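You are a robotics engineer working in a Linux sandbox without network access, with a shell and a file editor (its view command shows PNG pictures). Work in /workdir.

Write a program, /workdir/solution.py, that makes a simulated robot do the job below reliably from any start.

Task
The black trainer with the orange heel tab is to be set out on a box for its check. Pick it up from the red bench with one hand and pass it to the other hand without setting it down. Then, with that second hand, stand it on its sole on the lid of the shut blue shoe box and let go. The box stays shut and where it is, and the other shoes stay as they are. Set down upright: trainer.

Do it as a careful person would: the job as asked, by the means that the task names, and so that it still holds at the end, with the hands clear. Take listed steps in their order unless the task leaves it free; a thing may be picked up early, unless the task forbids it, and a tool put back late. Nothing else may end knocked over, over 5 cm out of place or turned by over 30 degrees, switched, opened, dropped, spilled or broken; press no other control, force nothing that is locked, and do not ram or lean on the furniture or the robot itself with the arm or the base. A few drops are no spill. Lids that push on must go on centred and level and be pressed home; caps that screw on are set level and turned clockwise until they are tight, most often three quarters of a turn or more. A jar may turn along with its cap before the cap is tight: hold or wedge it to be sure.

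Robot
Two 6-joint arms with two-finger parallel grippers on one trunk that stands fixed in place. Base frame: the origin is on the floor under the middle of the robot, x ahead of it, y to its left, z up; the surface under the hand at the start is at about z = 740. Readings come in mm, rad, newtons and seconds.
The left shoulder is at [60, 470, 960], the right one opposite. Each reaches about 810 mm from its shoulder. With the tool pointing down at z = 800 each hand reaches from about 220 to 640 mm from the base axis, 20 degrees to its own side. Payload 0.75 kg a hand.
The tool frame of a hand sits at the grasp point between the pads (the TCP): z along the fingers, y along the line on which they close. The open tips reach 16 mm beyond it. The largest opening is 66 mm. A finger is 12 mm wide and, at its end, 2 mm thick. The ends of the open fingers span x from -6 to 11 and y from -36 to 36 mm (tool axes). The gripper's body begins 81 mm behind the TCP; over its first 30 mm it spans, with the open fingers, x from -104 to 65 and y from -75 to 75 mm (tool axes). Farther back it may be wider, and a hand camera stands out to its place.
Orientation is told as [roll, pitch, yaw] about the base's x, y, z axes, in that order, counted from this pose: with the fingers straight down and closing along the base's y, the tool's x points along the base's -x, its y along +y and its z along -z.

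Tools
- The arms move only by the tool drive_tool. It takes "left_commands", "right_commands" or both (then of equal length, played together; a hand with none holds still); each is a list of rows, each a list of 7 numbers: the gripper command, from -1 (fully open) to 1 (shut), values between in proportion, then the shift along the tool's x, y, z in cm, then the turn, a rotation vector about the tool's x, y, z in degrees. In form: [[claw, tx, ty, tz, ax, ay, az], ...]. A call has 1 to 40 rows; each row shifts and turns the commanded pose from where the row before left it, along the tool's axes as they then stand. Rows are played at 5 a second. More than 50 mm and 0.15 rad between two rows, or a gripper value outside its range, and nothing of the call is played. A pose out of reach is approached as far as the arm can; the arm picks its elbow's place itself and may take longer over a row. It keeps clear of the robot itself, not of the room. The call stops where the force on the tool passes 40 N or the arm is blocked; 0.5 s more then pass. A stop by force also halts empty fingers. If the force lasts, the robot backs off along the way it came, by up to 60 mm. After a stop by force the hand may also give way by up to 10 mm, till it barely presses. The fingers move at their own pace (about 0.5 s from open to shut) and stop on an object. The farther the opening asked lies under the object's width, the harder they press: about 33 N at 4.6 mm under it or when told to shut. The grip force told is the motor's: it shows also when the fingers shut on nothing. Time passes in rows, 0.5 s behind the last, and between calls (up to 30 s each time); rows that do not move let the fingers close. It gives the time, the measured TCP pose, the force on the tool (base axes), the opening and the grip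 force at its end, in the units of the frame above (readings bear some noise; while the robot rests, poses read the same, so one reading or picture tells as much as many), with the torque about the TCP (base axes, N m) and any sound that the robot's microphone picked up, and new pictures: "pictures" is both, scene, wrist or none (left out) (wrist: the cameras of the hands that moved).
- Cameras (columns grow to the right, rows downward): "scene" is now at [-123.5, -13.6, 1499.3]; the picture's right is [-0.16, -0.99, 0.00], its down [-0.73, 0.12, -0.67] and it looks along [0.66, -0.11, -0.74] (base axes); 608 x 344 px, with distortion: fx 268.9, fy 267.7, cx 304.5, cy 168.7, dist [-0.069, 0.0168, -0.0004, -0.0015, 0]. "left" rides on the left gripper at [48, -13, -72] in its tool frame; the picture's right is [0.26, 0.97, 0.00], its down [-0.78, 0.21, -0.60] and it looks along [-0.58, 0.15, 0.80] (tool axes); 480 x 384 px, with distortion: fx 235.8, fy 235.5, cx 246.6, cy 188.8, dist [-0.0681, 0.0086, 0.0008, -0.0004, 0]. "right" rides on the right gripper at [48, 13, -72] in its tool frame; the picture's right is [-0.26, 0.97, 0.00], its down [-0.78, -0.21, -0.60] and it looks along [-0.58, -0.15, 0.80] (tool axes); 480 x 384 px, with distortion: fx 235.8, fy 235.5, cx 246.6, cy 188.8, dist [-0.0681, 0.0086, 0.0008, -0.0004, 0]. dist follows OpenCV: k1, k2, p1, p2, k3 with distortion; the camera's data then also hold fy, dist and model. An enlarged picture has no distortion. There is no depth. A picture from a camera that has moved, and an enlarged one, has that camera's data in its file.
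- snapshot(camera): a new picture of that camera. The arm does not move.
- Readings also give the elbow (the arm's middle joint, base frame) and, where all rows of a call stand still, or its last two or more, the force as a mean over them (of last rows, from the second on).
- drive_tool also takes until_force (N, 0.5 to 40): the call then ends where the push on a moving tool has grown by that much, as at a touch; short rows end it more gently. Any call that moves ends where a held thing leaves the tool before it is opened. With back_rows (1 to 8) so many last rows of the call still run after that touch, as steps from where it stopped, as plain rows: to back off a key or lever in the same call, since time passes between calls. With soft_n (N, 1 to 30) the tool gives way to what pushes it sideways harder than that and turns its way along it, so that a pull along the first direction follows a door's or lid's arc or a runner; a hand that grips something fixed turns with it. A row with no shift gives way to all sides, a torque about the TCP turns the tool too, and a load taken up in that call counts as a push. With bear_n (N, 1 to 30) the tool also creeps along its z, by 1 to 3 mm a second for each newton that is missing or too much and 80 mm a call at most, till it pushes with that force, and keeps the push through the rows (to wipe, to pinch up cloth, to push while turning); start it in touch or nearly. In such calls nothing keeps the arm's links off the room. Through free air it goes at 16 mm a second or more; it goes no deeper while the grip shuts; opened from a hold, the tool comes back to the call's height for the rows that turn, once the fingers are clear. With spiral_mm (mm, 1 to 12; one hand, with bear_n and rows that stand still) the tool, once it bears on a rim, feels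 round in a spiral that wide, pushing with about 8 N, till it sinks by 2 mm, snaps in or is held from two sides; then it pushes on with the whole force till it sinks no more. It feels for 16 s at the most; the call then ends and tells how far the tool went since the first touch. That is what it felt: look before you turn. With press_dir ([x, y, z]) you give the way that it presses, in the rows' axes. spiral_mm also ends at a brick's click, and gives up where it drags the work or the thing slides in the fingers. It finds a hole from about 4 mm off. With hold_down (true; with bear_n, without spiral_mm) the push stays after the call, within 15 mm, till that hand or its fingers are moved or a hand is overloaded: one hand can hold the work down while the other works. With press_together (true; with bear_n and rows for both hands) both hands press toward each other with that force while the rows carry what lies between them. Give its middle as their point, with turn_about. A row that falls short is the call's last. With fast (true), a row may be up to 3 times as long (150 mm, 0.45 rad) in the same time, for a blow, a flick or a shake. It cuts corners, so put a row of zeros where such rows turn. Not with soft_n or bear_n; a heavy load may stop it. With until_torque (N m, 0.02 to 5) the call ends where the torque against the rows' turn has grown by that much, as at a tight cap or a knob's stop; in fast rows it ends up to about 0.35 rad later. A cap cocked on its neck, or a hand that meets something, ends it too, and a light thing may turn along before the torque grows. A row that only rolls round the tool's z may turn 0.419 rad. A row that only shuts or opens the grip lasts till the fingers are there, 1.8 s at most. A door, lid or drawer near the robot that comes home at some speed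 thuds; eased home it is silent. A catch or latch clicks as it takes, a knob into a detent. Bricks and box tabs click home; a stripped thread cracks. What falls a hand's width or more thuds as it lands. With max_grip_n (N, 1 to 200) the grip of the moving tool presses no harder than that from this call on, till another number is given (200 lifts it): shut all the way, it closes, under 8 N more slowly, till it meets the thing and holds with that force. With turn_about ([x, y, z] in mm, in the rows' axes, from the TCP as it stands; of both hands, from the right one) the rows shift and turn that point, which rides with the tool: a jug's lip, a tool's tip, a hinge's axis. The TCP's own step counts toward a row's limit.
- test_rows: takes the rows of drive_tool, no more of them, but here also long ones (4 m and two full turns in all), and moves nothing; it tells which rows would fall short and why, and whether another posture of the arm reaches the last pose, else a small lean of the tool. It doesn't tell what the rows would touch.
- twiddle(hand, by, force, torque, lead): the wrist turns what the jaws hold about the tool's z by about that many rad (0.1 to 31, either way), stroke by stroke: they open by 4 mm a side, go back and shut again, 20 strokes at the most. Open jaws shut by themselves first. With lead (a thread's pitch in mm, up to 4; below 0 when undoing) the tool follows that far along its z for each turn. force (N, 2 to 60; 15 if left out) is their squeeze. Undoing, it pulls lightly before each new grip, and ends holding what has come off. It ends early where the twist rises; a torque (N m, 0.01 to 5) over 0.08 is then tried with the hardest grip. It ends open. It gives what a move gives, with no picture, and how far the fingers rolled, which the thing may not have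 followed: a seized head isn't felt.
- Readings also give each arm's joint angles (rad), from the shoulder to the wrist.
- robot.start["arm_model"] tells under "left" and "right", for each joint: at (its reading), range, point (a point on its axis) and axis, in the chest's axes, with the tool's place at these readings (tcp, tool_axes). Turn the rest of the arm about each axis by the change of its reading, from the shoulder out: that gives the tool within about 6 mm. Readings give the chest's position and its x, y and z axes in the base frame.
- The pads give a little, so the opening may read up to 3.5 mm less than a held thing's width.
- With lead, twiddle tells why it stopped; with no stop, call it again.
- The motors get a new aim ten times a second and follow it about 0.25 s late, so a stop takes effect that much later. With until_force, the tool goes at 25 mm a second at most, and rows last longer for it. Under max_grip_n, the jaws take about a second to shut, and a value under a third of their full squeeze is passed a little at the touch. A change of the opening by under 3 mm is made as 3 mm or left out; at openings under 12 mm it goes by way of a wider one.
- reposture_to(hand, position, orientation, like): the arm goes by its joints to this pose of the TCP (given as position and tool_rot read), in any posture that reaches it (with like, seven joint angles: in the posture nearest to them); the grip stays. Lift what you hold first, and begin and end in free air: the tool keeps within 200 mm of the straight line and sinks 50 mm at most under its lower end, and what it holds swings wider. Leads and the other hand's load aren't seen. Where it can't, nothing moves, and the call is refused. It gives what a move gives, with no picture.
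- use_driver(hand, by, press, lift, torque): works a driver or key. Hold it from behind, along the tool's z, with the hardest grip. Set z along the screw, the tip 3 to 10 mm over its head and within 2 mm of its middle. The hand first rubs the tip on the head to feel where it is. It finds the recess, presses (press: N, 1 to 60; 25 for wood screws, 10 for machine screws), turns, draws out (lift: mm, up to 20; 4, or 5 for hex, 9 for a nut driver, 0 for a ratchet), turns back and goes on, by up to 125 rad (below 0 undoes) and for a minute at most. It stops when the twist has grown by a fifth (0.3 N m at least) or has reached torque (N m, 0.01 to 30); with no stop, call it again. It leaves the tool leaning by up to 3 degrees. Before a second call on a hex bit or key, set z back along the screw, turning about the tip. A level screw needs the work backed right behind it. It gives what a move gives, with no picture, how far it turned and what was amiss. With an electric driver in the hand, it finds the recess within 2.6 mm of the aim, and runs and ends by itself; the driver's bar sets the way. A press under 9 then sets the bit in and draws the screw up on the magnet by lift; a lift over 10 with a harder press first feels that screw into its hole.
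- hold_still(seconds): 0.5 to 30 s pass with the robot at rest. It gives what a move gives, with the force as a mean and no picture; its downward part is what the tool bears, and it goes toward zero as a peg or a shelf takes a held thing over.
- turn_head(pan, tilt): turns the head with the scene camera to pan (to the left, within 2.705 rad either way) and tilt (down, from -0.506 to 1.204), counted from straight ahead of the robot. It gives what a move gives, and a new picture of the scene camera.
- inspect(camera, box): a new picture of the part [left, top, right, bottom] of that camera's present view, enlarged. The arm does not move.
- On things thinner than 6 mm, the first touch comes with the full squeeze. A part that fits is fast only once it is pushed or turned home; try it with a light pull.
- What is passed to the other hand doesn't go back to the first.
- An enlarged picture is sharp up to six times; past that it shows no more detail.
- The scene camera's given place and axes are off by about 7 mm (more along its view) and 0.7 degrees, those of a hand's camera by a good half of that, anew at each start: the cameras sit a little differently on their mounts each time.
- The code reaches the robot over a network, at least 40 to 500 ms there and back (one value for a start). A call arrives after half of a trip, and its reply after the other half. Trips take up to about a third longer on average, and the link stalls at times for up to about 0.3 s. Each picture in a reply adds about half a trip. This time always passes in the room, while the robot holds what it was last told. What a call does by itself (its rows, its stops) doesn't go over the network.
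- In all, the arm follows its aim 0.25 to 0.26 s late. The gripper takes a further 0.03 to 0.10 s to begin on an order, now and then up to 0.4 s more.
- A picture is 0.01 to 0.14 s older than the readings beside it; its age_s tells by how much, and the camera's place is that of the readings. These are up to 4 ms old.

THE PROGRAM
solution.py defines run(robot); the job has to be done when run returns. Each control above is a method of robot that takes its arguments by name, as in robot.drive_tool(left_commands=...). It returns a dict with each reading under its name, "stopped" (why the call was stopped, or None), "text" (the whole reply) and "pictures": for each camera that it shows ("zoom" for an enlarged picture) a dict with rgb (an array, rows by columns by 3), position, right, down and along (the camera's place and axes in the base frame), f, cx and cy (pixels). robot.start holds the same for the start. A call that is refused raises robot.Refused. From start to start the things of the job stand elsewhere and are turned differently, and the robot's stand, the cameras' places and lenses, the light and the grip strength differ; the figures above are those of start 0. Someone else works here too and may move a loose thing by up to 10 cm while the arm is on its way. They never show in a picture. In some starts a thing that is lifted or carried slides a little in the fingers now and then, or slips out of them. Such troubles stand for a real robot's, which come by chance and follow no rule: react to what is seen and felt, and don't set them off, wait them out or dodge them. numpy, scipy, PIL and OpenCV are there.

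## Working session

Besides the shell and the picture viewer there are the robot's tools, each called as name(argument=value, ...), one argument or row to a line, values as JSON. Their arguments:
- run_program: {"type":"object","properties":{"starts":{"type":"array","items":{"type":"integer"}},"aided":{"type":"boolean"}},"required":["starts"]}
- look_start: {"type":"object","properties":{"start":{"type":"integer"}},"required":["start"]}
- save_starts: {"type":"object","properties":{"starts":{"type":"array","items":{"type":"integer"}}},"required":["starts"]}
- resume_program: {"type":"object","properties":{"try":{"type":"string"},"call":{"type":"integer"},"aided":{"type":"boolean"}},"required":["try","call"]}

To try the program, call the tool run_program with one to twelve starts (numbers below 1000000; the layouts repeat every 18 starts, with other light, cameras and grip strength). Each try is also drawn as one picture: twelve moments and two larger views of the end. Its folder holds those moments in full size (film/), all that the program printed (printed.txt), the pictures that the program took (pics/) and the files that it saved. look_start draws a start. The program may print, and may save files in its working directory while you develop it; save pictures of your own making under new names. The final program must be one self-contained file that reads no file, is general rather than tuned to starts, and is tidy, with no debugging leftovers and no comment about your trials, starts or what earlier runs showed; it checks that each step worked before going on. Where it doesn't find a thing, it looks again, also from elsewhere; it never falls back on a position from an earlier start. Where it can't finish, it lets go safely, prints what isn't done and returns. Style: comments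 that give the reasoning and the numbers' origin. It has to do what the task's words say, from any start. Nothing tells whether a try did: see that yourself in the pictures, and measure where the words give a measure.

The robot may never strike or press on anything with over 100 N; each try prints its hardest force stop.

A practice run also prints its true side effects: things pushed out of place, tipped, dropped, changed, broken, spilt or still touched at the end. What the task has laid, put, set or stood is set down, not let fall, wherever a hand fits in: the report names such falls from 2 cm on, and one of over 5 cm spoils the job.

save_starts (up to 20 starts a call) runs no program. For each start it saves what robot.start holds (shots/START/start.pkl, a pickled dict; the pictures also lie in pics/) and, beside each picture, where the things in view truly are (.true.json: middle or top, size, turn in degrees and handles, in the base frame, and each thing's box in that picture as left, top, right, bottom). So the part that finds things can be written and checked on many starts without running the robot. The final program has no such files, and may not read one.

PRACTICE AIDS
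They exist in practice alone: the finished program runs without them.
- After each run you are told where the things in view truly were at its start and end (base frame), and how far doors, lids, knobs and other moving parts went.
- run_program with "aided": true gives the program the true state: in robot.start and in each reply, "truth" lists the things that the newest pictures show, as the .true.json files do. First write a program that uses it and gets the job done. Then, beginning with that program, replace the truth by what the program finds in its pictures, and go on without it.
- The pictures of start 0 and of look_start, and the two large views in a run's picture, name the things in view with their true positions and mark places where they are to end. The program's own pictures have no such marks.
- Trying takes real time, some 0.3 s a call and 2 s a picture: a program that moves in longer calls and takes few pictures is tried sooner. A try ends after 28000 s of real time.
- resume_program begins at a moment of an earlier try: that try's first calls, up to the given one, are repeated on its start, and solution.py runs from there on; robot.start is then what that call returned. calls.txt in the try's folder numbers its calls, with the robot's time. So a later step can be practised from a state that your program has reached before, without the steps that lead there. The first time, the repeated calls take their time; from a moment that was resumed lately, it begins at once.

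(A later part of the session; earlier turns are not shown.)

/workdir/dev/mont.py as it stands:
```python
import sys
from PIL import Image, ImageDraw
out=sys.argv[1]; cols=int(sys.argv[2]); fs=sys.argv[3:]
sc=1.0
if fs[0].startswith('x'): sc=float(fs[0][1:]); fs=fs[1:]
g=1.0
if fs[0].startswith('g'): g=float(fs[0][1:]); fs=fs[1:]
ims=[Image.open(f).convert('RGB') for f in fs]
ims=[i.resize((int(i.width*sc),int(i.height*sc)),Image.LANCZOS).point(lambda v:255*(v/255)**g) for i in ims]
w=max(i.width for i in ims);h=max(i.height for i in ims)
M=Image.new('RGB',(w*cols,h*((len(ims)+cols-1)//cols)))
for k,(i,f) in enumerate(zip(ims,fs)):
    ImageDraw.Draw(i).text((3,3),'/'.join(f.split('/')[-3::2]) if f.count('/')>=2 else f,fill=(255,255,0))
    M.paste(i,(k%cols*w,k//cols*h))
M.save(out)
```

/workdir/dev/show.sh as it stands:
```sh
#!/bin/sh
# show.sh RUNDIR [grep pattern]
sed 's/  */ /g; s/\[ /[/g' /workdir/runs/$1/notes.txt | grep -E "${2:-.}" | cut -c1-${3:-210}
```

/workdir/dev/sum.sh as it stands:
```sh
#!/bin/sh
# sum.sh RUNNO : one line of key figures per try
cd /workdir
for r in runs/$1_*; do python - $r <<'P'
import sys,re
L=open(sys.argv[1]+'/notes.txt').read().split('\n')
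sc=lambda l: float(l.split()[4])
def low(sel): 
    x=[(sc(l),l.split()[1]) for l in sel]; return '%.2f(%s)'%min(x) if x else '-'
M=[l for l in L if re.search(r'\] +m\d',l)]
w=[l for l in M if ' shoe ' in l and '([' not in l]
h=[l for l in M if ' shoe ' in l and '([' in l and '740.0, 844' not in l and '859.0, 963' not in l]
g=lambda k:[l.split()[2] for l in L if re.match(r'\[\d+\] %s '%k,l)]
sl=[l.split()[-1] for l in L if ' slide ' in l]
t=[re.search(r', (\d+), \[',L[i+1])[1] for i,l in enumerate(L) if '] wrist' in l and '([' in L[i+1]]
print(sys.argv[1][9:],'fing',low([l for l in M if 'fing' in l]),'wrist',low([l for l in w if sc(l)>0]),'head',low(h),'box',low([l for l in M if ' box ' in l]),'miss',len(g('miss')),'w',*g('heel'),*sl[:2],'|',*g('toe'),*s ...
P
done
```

run_program(
  starts=[19,20,22,23,24,26,27,29,30,32,33,35],
  aided=true,
)

```text
start 19: the program ran to its end; ended at 105 s after 71 calls; force stops 0; side effects: none; picture: runs/016_start19/film.png
truly, at the start (base frame, mm): orange-tabbed trainer middle [542.0, 379.0, 792.0], turned 149.0 degrees; box lid middle [460.0, -24.0, 842.0], turned 0.0 degrees; shoe box middle [460.0, -24.0, 798.0], turned 0.0 degrees
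truly, at the end (base frame, mm): orange-tabbed trainer middle [458.0, -28.0, 911.0], turned -179.0 degrees; box lid middle [460.0, -24.0, 842.0], turned 0.0 degrees; gym shoe middle [420.0, 574.0, 790.0], turned 0.0 degrees; scrubbing brush middle [387.0, -829.0, 782.0], turned -10.0 degrees
done

start 20: the program ran to its end; ended at 113 s after 64 calls; force stops 0; side effects: none; picture: runs/016_start20/film.png
truly, at the start (base frame, mm): orange-tabbed trainer middle [485.0, 216.0, 792.0], turned -64.0 degrees; box lid middle [410.0, -97.0, 842.0], turned 0.0 degrees; shoe box middle [410.0, -97.0, 798.0], turned 0.0 degrees; gym shoe middle [370.0, 501.0, 790.0], turned 0.0 degrees; trail shoe middle [788.0, 231.0, 1017.0], turned 1.0 degrees; trail shoe middle [790.0, 118.0, 1017.0], turned -1.0 degrees
truly, at the end (base frame, mm): orange-tabbed trainer middle [405.0, -93.0, 911.0], turned 178.0 degrees; box lid middle [410.0, -97.0, 842.0], turned 0.0 degrees; gym shoe middle [370.0, 501.0, 790.0], turned 0.0 degrees
done

start 22: the program ran to its end; ended at 123 s after 65 calls; force stops 0; side effects: none; picture: runs/016_start22/film.png
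truly, at the start (base frame, mm): orange-tabbed trainer middle [414.0, 309.0, 792.0], turned -102.0 degrees; box lid middle [410.0, -82.0, 842.0], turned 0.0 degrees; shoe box middle [410.0, -82.0, 798.0], turned 0.0 degrees; gym shoe middle [370.0, 516.0, 790.0], turned 0.0 degrees; trail shoe middle [788.0, 281.0, 1017.0], turned 1.0 degrees; trail shoe middle [790.0, 169.0, 1017.0], turned -1.0 degrees
truly, at the end (base frame, mm): orange-tabbed trainer middle [412.0, -82.0, 911.0], turned 180.0 degrees; box lid middle [410.0, -82.0, 842.0], turned 0.0 degrees; gym shoe middle [370.0, 516.0, 790.0], turned 0.0 degrees
done

start 23: the program ran to its end; ended at 154 s after 85 calls; force stops 1, the hardest at 40 N; side effects: none; picture: runs/016_start23/film.png
truly, at the start (base frame, mm): orange-tabbed trainer middle [362.0, 286.0, 792.0], turned -44.0 degrees; box lid middle [460.0, -12.0, 842.0], turned 0.0 degrees; shoe box middle [460.0, -12.0, 798.0], turned 0.0 degrees
truly, at the end (base frame, mm): orange-tabbed trainer middle [449.0, -7.0, 911.0], turned -180.0 degrees; box lid middle [460.0, -12.0, 842.0], turned 0.0 degrees; gym shoe middle [420.0, 586.0, 790.0], turned 0.0 degrees
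stopped in row 3 (left hand): the force on the tool passed its limit at 40 N (the readings are from after the stop); the commanded pose is now the measured one
done

start 24: the program ran to its end; ended at 174 s after 89 calls; force stops 0; side effects: none; picture: runs/016_start24/film.png
truly, at the start (base frame, mm): orange-tabbed trainer middle [395.0, 296.0, 792.0], turned -39.0 degrees; box lid middle [510.0, -61.0, 842.0], turned 0.0 degrees; shoe box middle [510.0, -61.0, 798.0], turned 0.0 degrees
truly, at the end (base frame, mm): orange-tabbed trainer middle [492.0, -62.0, 911.0], turned -178.0 degrees; box lid middle [510.0, -61.0, 842.0], turned 0.0 degrees; gym shoe middle [470.0, 537.0, 790.0], turned 0.0 degrees; scrubbing brush middle [437.0, -830.0, 782.0], turned -10.0 degrees
the trainer is not where the left hand expects it
stopped in row 7 (left hand): the held thing left the tool; the commanded pose is now the measured one
done

start 26: the program ran to its end; ended at 88 s after 62 calls; force stops 0; side effects: none; picture: runs/016_start26/film.png
truly, at the start (base frame, mm): orange-tabbed trainer middle [396.0, 371.0, 792.0], turned -155.0 degrees; box lid middle [460.0, -35.0, 842.0], turned 0.0 degrees; gym shoe middle [420.0, 563.0, 790.0], turned 0.0 degrees
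truly, at the end (base frame, mm): orange-tabbed trainer middle [430.0, -32.0, 911.0], turned -177.0 degrees; box lid middle [437.0, -37.0, 842.0], turned -1.0 degrees; gym shoe middle [420.0, 563.0, 790.0], turned 0.0 degrees
done

start 27: the program ran to its end; ended at 118 s after 65 calls; force stops 0; side effects: none; picture: runs/016_start27/film.png
truly, at the start (base frame, mm): orange-tabbed trainer middle [451.0, 269.0, 792.0], turned -46.0 degrees; box lid middle [410.0, -69.0, 842.0], turned 0.0 degrees; shoe box middle [410.0, -69.0, 798.0], turned 0.0 degrees; gym shoe middle [370.0, 529.0, 790.0], turned 0.0 degrees; trail shoe middle [790.0, 219.0, 1017.0], turned -1.0 degrees; trail shoe middle [788.0, 331.0, 1017.0], turned 1.0 degrees
truly, at the end (base frame, mm): orange-tabbed trainer middle [407.0, -70.0, 911.0], turned -178.0 degrees; box lid middle [410.0, -69.0, 842.0], turned 0.0 degrees; gym shoe middle [370.0, 529.0, 790.0], turned 0.0 degrees; scrubbing brush middle [337.0, -829.0, 782.0], turned -10.0 degrees
done

start 29: the program ran to its end; ended at 156 s after 74 calls; force stops 0; side effects: none; picture: runs/016_start29/film.png
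truly, at the start (base frame, mm): orange-tabbed trainer middle [390.0, -12.0, 792.0], turned -86.0 degrees; box lid middle [510.0, -333.0, 842.0], turned 0.0 degrees; gym shoe middle [470.0, 265.0, 790.0], turned 0.0 degrees; shoe box middle [510.0, -333.0, 798.0], turned 0.0 degrees
truly, at the end (base frame, mm): orange-tabbed trainer middle [508.0, -330.0, 911.0], turned -179.0 degrees; box lid middle [510.0, -333.0, 842.0], turned 0.0 degrees; shoe box middle [510.0, -333.0, 798.0], turned 0.0 degrees
the trainer is not where the left hand expects it
done

start 30: the program ran to its end; ended at 116 s after 70 calls; force stops 0; side effects: none; picture: runs/016_start30/film.png
truly, at the start (base frame, mm): orange-tabbed trainer middle [357.0, 158.0, 792.0], turned 24.0 degrees; box lid middle [460.0, -229.0, 842.0], turned 0.0 degrees; shoe box middle [460.0, -229.0, 798.0], turned 0.0 degrees
truly, at the end (base frame, mm): orange-tabbed trainer middle [462.0, -230.0, 911.0], turned -178.0 degrees; box lid middle [460.0, -229.0, 842.0], turned 0.0 degrees; gym shoe middle [420.0, 369.0, 790.0], turned 0.0 degrees
done

start 32: the program ran to its end; ended at 100 s after 68 calls; force stops 0; side effects: none; picture: runs/016_start32/film.png
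truly, at the start (base frame, mm): orange-tabbed trainer middle [421.0, 278.0, 792.0], turned 165.0 degrees; box lid middle [460.0, -42.0, 842.0], turned 0.0 degrees; shoe box middle [460.0, -42.0, 798.0], turned 0.0 degrees
truly, at the end (base frame, mm): orange-tabbed trainer middle [455.0, -44.0, 911.0], turned 180.0 degrees; box lid middle [460.0, -42.0, 842.0], turned 0.0 degrees; gym shoe middle [420.0, 556.0, 790.0], turned 0.0 degrees
done

start 33: the program ran to its end; ended at 98 s after 68 calls; force stops 0; side effects: none; picture: runs/016_start33/film.png
truly, at the start (base frame, mm): orange-tabbed trainer middle [371.0, 234.0, 792.0], turned -166.0 degrees; box lid middle [460.0, -92.0, 842.0], turned 0.0 degrees; shoe box middle [460.0, -92.0, 798.0], turned 0.0 degrees; gym shoe middle [420.0, 506.0, 790.0], turned 0.0 degrees
truly, at the end (base frame, mm): orange-tabbed trainer middle [455.0, -94.0, 911.0], turned -179.0 degrees; box lid middle [460.0, -92.0, 842.0], turned 0.0 degrees; gym shoe middle [420.0, 506.0, 790.0], turned 0.0 degrees
done

start 35: the program ran to its end; ended at 86 s after 62 calls; force stops 0; side effects: none; picture: runs/016_start35/film.png
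truly, at the start (base frame, mm): orange-tabbed trainer middle [381.0, 280.0, 792.0], turned -140.0 degrees; box lid middle [460.0, -75.0, 842.0], turned 0.0 degrees; shoe box middle [460.0, -75.0, 798.0], turned 0.0 degrees
truly, at the end (base frame, mm): orange-tabbed trainer middle [447.0, -78.0, 911.0], turned 179.0 degrees; box lid middle [460.0, -75.0, 842.0], turned 0.0 degrees; gym shoe middle [420.0, 523.0, 790.0], turned 0.0 degrees
done
```

```bash
cd /workdir && dev/sum.sh 016; echo; dev/show.sh 016_start23 | grep -B9 -A3 "PRINT stopped" | cut -c1-170; echo; dev/show.sh 016_start24 | grep -v follow| grep -B6 -A4 "PRINT stopped" | cut -c1-170;  grep REPLY runs/016_start24/notes.txt; echo; dev/show.sh 016_start26 | sed -n '/toe/,$p' | grep -E "box|tip|rolled|wrist|\(\[|follow" | tail -22| cut -c1-170
```

```text
start19 fing 0.45(m001) wrist 0.38(m031) head 0.79(m014) box 0.78(m028) miss 11 w 15.4 15.4 15.1 | 41.8 40.0 tilt 1 prints 0
start20 fing 0.59(m001) wrist 0.55(m027) head 0.58(m013) box 0.84(m024) miss 7 w 14.5 14.5 14.3 | 41.8 39.4 tilt 1 prints 0
start22 fing 0.56(m001) wrist 0.62(m019) head 0.64(m013) box 0.79(m021) miss 7 w 14.6 14.6 14.2 | 42.2 39.7 tilt 1 prints 0
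start23 fing 0.49(m001) wrist 0.76(m027) head 0.65(m041) box 0.73(m035) miss 14 w 16.6 16.6 16.0 | 41.8 39.4 tilt 3 prints 1
start24 fing 0.53(m001) wrist 0.70(m032) head 0.67(m043) box 0.76(m034) miss 11 w 13.3 13.3 12.5 10.1 | 41.7 37.8 tilt 5 prints 2
start26 fing 0.50(m001) wrist 0.70(m017) head 0.76(m013) box 0.70(m021) miss 7 w 16.8 16.7 16.7 | 41.8 39.9 tilt 0 prints 0
start27 fing 0.55(m001) wrist 0.60(m027) head 0.59(m013) box 0.86(m024) miss 7 w 13.2 12.8 12.8 | 41.5 39.0 tilt 2 prints 0
start29 fing 0.69(m002) wrist 0.61(m023) head 0.64(m036) box 0.86(m040) miss 8 w 19.1 19.1 18.5 | 39.9 39.9 tilt 1 prints 1
start30 fing 0.58(m001) wrist 0.52(m030) head 0.65(m013) box 0.89(m039) miss 10 w 15.4 15.4 15.1 | 41.8 39.1 tilt 0 prints 0
start32 fing 0.58(m002) wrist 0.69(m030) head 0.78(m033) box 0.80(m027) miss 10 w 16.0 16.0 15.8 | 41.8 39.7 tilt 3 prints 0
start33 fing 0.55(m001) wrist 0.65(m025) head 0.71(m014) box 0.89(m037) miss 10 w 15.0 14.8 14.8 | 42.1 40.0 tilt 1 prints 0
start35 fing 0.42(m001) wrist 0.65(m016) head 0.67(m030) box 0.78(m024) miss 7 w 13.7 13.2 13.2 | 42.6 37.5 tilt 4 prints 0

[30] m011 shoe 95 0.92 [361.7 287.2 728.1] ypr [-40.2 0.7 1. ] moved [0.1 -0.2 -1.9 -0.3 0.2 0.1] 
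[30] miss (0, 0, 0) [3.7 -0.1 -6.8 -1.1 0.9 -0.4]
[32] follow l 1 [4.9 0.7 -6.1 -0.9 0.5 -0.9] short [-0.6 1.1 0.2 -0.6 -0.3 0.6] [-0.5 -0.7 0.2 -0.7 -0.5 -0. ] [-0.3 2.1 0.6 0.1 0. 0.3]
[32] m012 shoe 99 0.94 [361.9 286.8 728.9] ypr [-40.2 0.4 0.9] moved [0.2 0. 0.2 -0.2 -0.3 0. ] 
[32] miss (0, 0, 0) [4.8 0.7 -5.8 -0.7 0.6 -1. ]
[35] follow l 1 [4.6 1.1 -5.5 -0.7 0.4 -1. ] short [-0.5 0.8 0.4 -0.6 -0.5 0.7] [-0.8 -0.7 0.2 -1. -0.8 -0. ] [-0.3 2.5 0.8 0.1 0. 0.7]
[35] m013 shoe 100 0.83 [361.9 286.8 729.6] ypr [-40.1 0.3 0.7] moved [-0.3 0.1 0.3 -0.2 -0.2 0. ] 
[35] miss (0, 0, 0) [4.4 1.5 -5.3 -0.5 0.6 -1. ]
[36] REPLY ["left joints allow a turn about the tool's z of: [1.396, -4.712]", 'stops so far: 1, the hardest at 40 N', 'stopped in row 3 (left hand): the force on the too
[36] PRINT stopped in row 3 (left hand): the force on the tool passed its limit at 40 N (the readings are from after the stop); the commanded pose is now the measured one
[39] follow l 8 [-8. -1.4 6.7 0.9 -0.3 1.3] short [1.2 -0.6 -0.9 0.5 0.5 -0.3] [-0.1 -1. -0.4 -0.7 -0.8 -0. ] [-0.3 2.5 0.8 0.1 0.3 0.6]
[45] follow l 19 [-0.1 -4.2 3.4 1. 0.2 0.8] short [0.2 -0.1 -0.6 0.9 0.2 -0.5] [-0.1 -1. -0.7 -0.2 -0.8 -0.3] [-0.1 2.5 0.8 0.1 0.4 0.6]
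[46] m014 shoe 41 -0.52 [358.7 292.9 743.2] ypr [128.4 0. 0. ] moved [8.1 -10.3 3.2 0. 0. -1.6] ([360.0, 284.0, 792.0], -42.0, 0, [740.0, 844.0])

[47] m014 shoe 93 0.93 [442.3 270. 742. ] ypr [-42.5 1.7 -1.9] moved [-1.1 -0.6 -1.5 -0.4 -0.2 -0.4] 
[47] miss (0, 0, -24) [-0.5 0.7 -3. 0.1 0.1 -0.2]
[50] m015 shoe 105 0.95 [439.5 269.3 742.5] ypr [-43.1 0.8 -2.4] moved [-2.3 -0.6 -1.5 -0.5 -0.8 -0.6] 
[50] miss (0, 0, 0) [-1.3 3.5 -2.7 0.5 0.3 -0.5]
[52] heel 13.3
[54] REPLY ["left joints allow a turn about the tool's z of: [1.222, -4.887]", 'stopped in row 7 (left hand): the held thing left the tool; the commanded pose is now the 
[54] PRINT stopped in row 7 (left hand): the held thing left the tool; the commanded pose is now the measured one
[65] m016 shoe 32 -0.36 [418. 293.5 740.2] ypr [128.7 -0. -0. ] moved [6.5 -13.3 0.2 -0. -0. -1.3] ([424.0, 279.0, 792.0], -45.0, 0, [740.0, 844.0])
[65] m017 shoe 143 0.83 [414.2 282.4 746.8] ypr [-45.2 -0. 0. ] moved [-0.4 3.2 6.8 0. -0. 4.8] ([424.0, 279.0, 792.0], -45.0, 0, [740.0, 844.0])
[65] m018 box 192 0.96 [500.7 -55.3 748.7] ypr [0.2 -0.1 -0.2] moved [-7.5 -0.8 4.7 -0.1 -0.1 -0.2] 
[72] m019 shoe 142 0.88 [435.4 292.3 744.8] ypr [-44.4 1.6 -0.9] moved [9.6 21.3 1.4 -0.9 1.6 0.8] 
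[54] REPLY ["left joints allow a turn about the tool's z of: [1.222, -4.887]", 'stopped in row 7 (left hand): the held thing left the tool; the commanded pose is now the measured one']

[62] m020 shoe 240 0.90 [438.4 -12.5 963.5] ypr [-177.4 -15.1 0.8] moved [16.3 -14.8 2.1 1.3 -1.9 3.1] ([459.0, -16.0, 1005.0], -177.0, 15, [918.0, 1092.0])
[62] m021 box 54 0.70 [453.6 -27.5 751.3] ypr [-179.9 0. -0.2] moved [0.1 -0.1 0.2 -0.2 0. -0. ] 
[65] follow r 2 [0.9 2.3 0.5 -1. 0.6 0. ] short [0.1 -0.1 0.5 -1.3 -0.1 0.7] [0.1 -0.3 -0.6 0.6 -0.5 -0.6] [-0.5 -0.5 0.2 0.1 0.1 0.4]
[65] m023 shoe 227 0.89 [456.1 -29.2 955. ] ypr [179.8 -13.3 -0.4] moved [15.8 -12.9 3.4 1.3 -2.3 3.7] ([474.0, -35.0, 997.0], -180.0, 12, [916.0, 1079.0])
[65] m024 box 59 0.75 [453.4 -27.4 751.5] ypr [-179.8 0. -0.2] moved [0.2 -0.1 0.5 -0.2 0. 0. ] 
[67] follow r 3 [2.9 1.6 1.7 -0.4 0.6 0.1] short [0.2 -0. -0.2 -0.5 -0.2 -0.1] [0.1 -0.3 -0.6 0.3 -0.6 -0.6] [-0.3 -0.5 0.1 0.1 0.1 0.3]
[67] m026 shoe 229 0.91 [456.6 -31.6 920. ] ypr [179.7 -12.2 -0.2] moved [15. -13. 3.5 0.1 -2. 3.3] ([474.0, -37.0, 961.0], 180.0, 12, [881.0, 1042.0])
[69] follow r 3 [1.3 -1.2 0.6 -0.1 0.4 0.6] short [0.1 0.1 0.1 -0.4 -0.2 -0.2] [0.1 -0.3 -0.6 0.1 -0.7 -0.6] [-0.3 -0.5 0.2 0.1 0.1 0.2]
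[69] m028 shoe 217 0.92 [453.6 -29.6 894.9] ypr [179.4 -12.3 0.1] moved [18.6 -13.3 3.7 0.3 -2.1 3.1] ([474.0, -35.0, 935.0], 180.0, 12, [855.0, 1015.0])
[69] tip [82. -0.5 50.5] 6.22899566268121
[73] follow r 9 [-2.7 4. 6.1 0.9 0.1 -1.8] short [-0.1 -1.4 0.4 1.4 0.1 0.4] [-0. -1.2 -0.3 0.1 -0.6 -0.4] [-0.3 -0.5 0.2 0.9 0.1 0.2]
[75] follow r 2 [0.9 4.3 5.8 0.4 0.6 -0.8] short [-0. -1. 0. 0.7 -0.1 -0.2] [-0. -1.8 -0.3 0.1 -0.6 -0.4] [-0.3 -0.5 0.2 1.4 0.1 0. ]
[75] rolled [0.9 4.3 5.8 0.4 0.6 -0.8] 62.3 [4.2, 17.7, 0.1] 7.7
[75] wrist [100.9 0.4 27.7] ypr [91. 0.1 -132.6]
[75] m030 shoe 188 0.81 [449.4 -27.5 873.9] ypr [178.9 -1.6 -0.9] moved [1.2 -2. 0.9 -0.9 -1.6 -0.5] ([461.0, -34.0, 911.0], 179.0, 0, [859.0, 963.0])
[78] follow r 6 [3.1 -4.9 3.8 0.4 0.6 0.2] short [0.7 0.1 -0.1 0.4 -0.2 0. ] [-0. -1.7 -0.3 0.1 -0.6 -0.4] [0.1 -0.5 0.1 1.6 -0. 0. ]
[78] m031 shoe 205 0.84 [422.3 -25.5 869.7] ypr [-177.8 0. -0.7] moved [28.4 -3.8 -3.3 -0.7 0. 2.8] ([430.0, -32.0, 911.0], -177.0, 0, [859.0, 963.0])
[82] follow r 9 [-0.9 7.3 2.7 -0.3 0.4 -0.7] short [-0.3 -0.7 -0.2 -0.3 -0. -0.1] [-0.1 -2.1 -0.4 0.1 -0.6 -0.5] [0. -0.5 0.1 1.5 -0.1 0. ]
[86] follow r 17 [-0.5 4.2 -6.4 -0.5 -2.3 -0.3] short [-0. 1.3 0.1 -1.1 0.6 0.1] [-0.1 -1.3 -0.4 0.1 -0.6 -0.4] [0. -0.5 0.1 0.8 0.3 0. ]
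[87] m032 shoe 73 -0.00 [434.6 -22.4 864.5] ypr [1.1 -0.4 0.1] moved [-1.4 1.6 4.5 0.1 -0.4 1.1] ([430.0, -32.0, 911.0], -177.0, 0, [859.0, 963.0])
[87] m033 shoe 228 0.98 [418.8 -25.4 871.4] ypr [-177.9 0.6 -0.3] moved [17.2 1.4 11.4 -0.3 0.6 2.1] ([430.0, -32.0, 911.0], -177.0, 0, [859.0, 963.0])
[87] m034 box 181 0.89 [430.5 -29. 750.8] ypr [-0.7 -0.3 0.3] moved [-7.4 -0.2 5.5 0.2 -0.1 -0.1] 
```

```bash
cd /workdir && python dev/mont.py /tmp/m.png 3 runs/016_start35/m001.jpg runs/016_start19/m001.jpg runs/016_start23/m001.jpg runs/016_start23/m009.jpg runs/016_start23/m013.jpg runs/016_start19/m031.jpg;  dev/show.sh 016_start23 | grep -E "fing|miss|follow l|heel" | cut -c1-150 | head -42
```

```text
[3] follow l 7 [-2.4 0.2 3.4 0.8 0.9 -0. ] short [-0.3 -1.1 0.3 0.5 -0.3 -0.2] [0. -0.7 0. 0.2 -0.2 0. ] [-0.2 0. 0.2 0.1 0. -0.1]
[3] m001 fing 167 0.49 [2.8 -2.5 7.1] ypr [-0.2 0.1 0.4] moved [2.6 -2.2 6.9 0.4 0.1 -0.2] 
[9] m002 fing 195 0.64 [2.5 0. 1.6] ypr [-0.2 -0.1 0.2] moved [2.7 0.1 1.7 0.2 -0.1 -0.2] 
[19] follow l 22 [-0.3 -0.5 -3.5 -0.5 -0. -0.3] short [-0. 0.5 0.3 0.2 -0.2 0.2] [-0. -0.7 0. 0.2 -0.3 0. ] [-0.2 0.3 0.3 0.2 0. -0.1]
[21] follow l 5 [1.5 -0.1 -2.8 -0.5 0.2 0.1] short [-0.1 0.5 0.1 -0.2 -0.1 -0.2] [-0.1 -0.7 0. 0.1 -0.3 -0.1] [-0.2 0.5 0.4 0.2 0. -0.1]
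[21] miss (0, 0, -90) [2.4 3.3 -4.7 -0.3 1.1 0.8]
[24] follow l 3 [-0. 0.5 -0.3 -0.1 0.1 0.1] short [0.1 -0. 0.1 -0.1 0. -0. ] [-0.1 -0.7 0. 0. -0.3 -0.1] [-0.1 0.5 0.4 0.2 0. -0.1]
[24] miss (0, 0, -50) [-0.5 1.4 -0.9 -0.2 0.1 0.4]
[26] follow l 2 [-0.4 1.3 -0.6 -0.2 0. 0.1] short [0.1 -0. 0.2 0. 0.1 -0. ] [-0.1 -0.7 0. 0. -0.3 -0.2] [-0. 0.5 0.5 0.2 0. -0.1]
[26] miss (0, 0, -24) [0.4 2.5 1.9 -0.1 -0.1 0.4]
[28] follow l 2 [2. 0.4 -2.5 -0.5 0.2 -0.1] short [-0.2 0.5 0. -0.2 -0. -0.1] [-0.1 -0.7 0. 0. -0.3 -0.2] [-0.2 0.8 0.6 0.1 0. -0.1]
[28] miss (0, 0, 0) [2.4 -0. -6. -0.8 0.7 0.4]
[30] follow l 1 [3.6 0.7 -5. -0.9 0.5 -0.4] short [-0.3 1. 0.1 -0.6 -0.1 0.4] [-0.2 -0.7 0. -0.3 -0.3 -0. ] [-0.3 1.4 0.6 0.1 0. -0.1]
[30] miss (0, 0, 0) [3.7 -0.1 -6.8 -1.1 0.9 -0.4]
[32] follow l 1 [4.9 0.7 -6.1 -0.9 0.5 -0.9] short [-0.6 1.1 0.2 -0.6 -0.3 0.6] [-0.5 -0.7 0.2 -0.7 -0.5 -0. ] [-0.3 2.1 0.6 0.1 0. 0.3]
[32] miss (0, 0, 0) [4.8 0.7 -5.8 -0.7 0.6 -1. ]
[35] follow l 1 [4.6 1.1 -5.5 -0.7 0.4 -1. ] short [-0.5 0.8 0.4 -0.6 -0.5 0.7] [-0.8 -0.7 0.2 -1. -0.8 -0. ] [-0.3 2.5 0.8 0.1 0. 0.7]
[35] miss (0, 0, 0) [4.4 1.5 -5.3 -0.5 0.6 -1. ]
[39] follow l 8 [-8. -1.4 6.7 0.9 -0.3 1.3] short [1.2 -0.6 -0.9 0.5 0.5 -0.3] [-0.1 -1. -0.4 -0.7 -0.8 -0. ] [-0.3 2.5 0.8 0.1 0.3 0.6]
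[45] follow l 19 [-0.1 -4.2 3.4 1. 0.2 0.8] short [0.2 -0.1 -0.6 0.9 0.2 -0.5] [-0.1 -1. -0.7 -0.2 -0.8 -0.3] [-0.1 2.5 0.8 0.1 0.4 0.6]
[54] follow l 21 [-3.3 2.9 13. 1.9 -0.4 0.8] short [0.4 -1.8 -0.8 0.1 0.7 -0.1] [0.1 -1. -0.7 -0.2 -0.4 -0.3] [-0.1 1.4 0.3 0.2 0.4 0.5]
[56] follow l 4 [-1.8 -0.7 2.5 0.2 -0. 0.3] short [0.3 -0.1 -0.4 0.1 0.3 -0. ] [0.3 -1.1 -0.7 -0.1 -0.2 -0.3] [-0.1 1.3 0.1 0.2 0.4 0.5]
[56] miss (0, 0, -90) [-0.9 1.8 0.8 0.3 0.7 1. ]
[59] follow l 3 [-1.5 2.1 2.5 0.6 0.2 0.5] short [0.4 -1. 0.4 -0.1 -0.1 0. ] [0.3 -1.1 -0.7 -0.2 -0.3 -0.3] [0.1 0.8 0.3 0.2 0.4 0.5]
[59] miss (0, 0, -50) [-1.4 3.7 2.1 0.7 0.2 0.5]
[61] follow l 2 [-0.7 0.4 0.4 0.3 0.1 0.3] short [0.2 -0.3 0.2 -0.1 -0.2 -0. ] [0.3 -1.1 -0.7 -0.2 -0.4 -0.3] [0.3 0.6 0.4 0.1 0.4 0.5]
[61] miss (0, 0, -24) [-0.2 1.7 4.4 0.7 -0.1 1. ]
[63] follow l 2 [0.1 1.6 -2. -0.5 0.1 -0.1] short [0.1 0.3 0.2 -0.1 0.1 0.2] [0.3 -1.1 -0.7 -0.2 -0.3 -0.2] [0.3 0.8 0.5 0.1 0.4 0.5]
[63] miss (0, 0, 0) [1.1 2.9 -0.8 -0.5 0.5 0.3]
[70] heel 16.6
[72] follow l 4 [-0.2 0.7 1.1 0.4 -0.2 0.1] short [-0.1 -0.5 0.3 0.2 -0.2 -0.2] [0.3 -1.4 -0.6 -0.1 -0.3 -0.2] [0.3 0.8 0.5 0.1 0.3 0.4]
[87] follow l 61 [-0.3 -2.5 12.2 -0.3 -1.2 -0.4] short [-0. -1.1 -0.6 -0.2 0.5 0.2] [0.3 -2. -0.6 -0.2 -0.1 -0.1] [0.3 0.8 0.2 0.1 0.3 0.4]
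[98] miss (40, 0, -70) [-1. 1.3 -1.2 0. -0.3 0.3]
[101] miss (15, 0, -30) [-3.1 -0.3 2.2 -0.3 0.5 0. ]
[103] miss (0, 0, 0) [-1.2 1. -1.1 1.1 -1.6 0.2]
[110] follow l 8 [0.2 -0.7 2.9 -0.4 -0.5 0.1] short [-0.1 -0.7 0.6 0.2 -0.5 -0.1] [0.3 -2. -0.2 -0.1 -0.1 -0.1] [0.3 0.4 0.2 0.1 -0. 0.4]
[115] follow l 19 [2.6 0.7 -3. 0.2 -0.9 0.3] short [-0.7 0.9 -0.2 0.5 0.1 -1. ] [0.3 -1.5 -0.2 -0.1 -0. -0.1] [-0.2 0.4 0.1 0.4 -0. -0.2]
```

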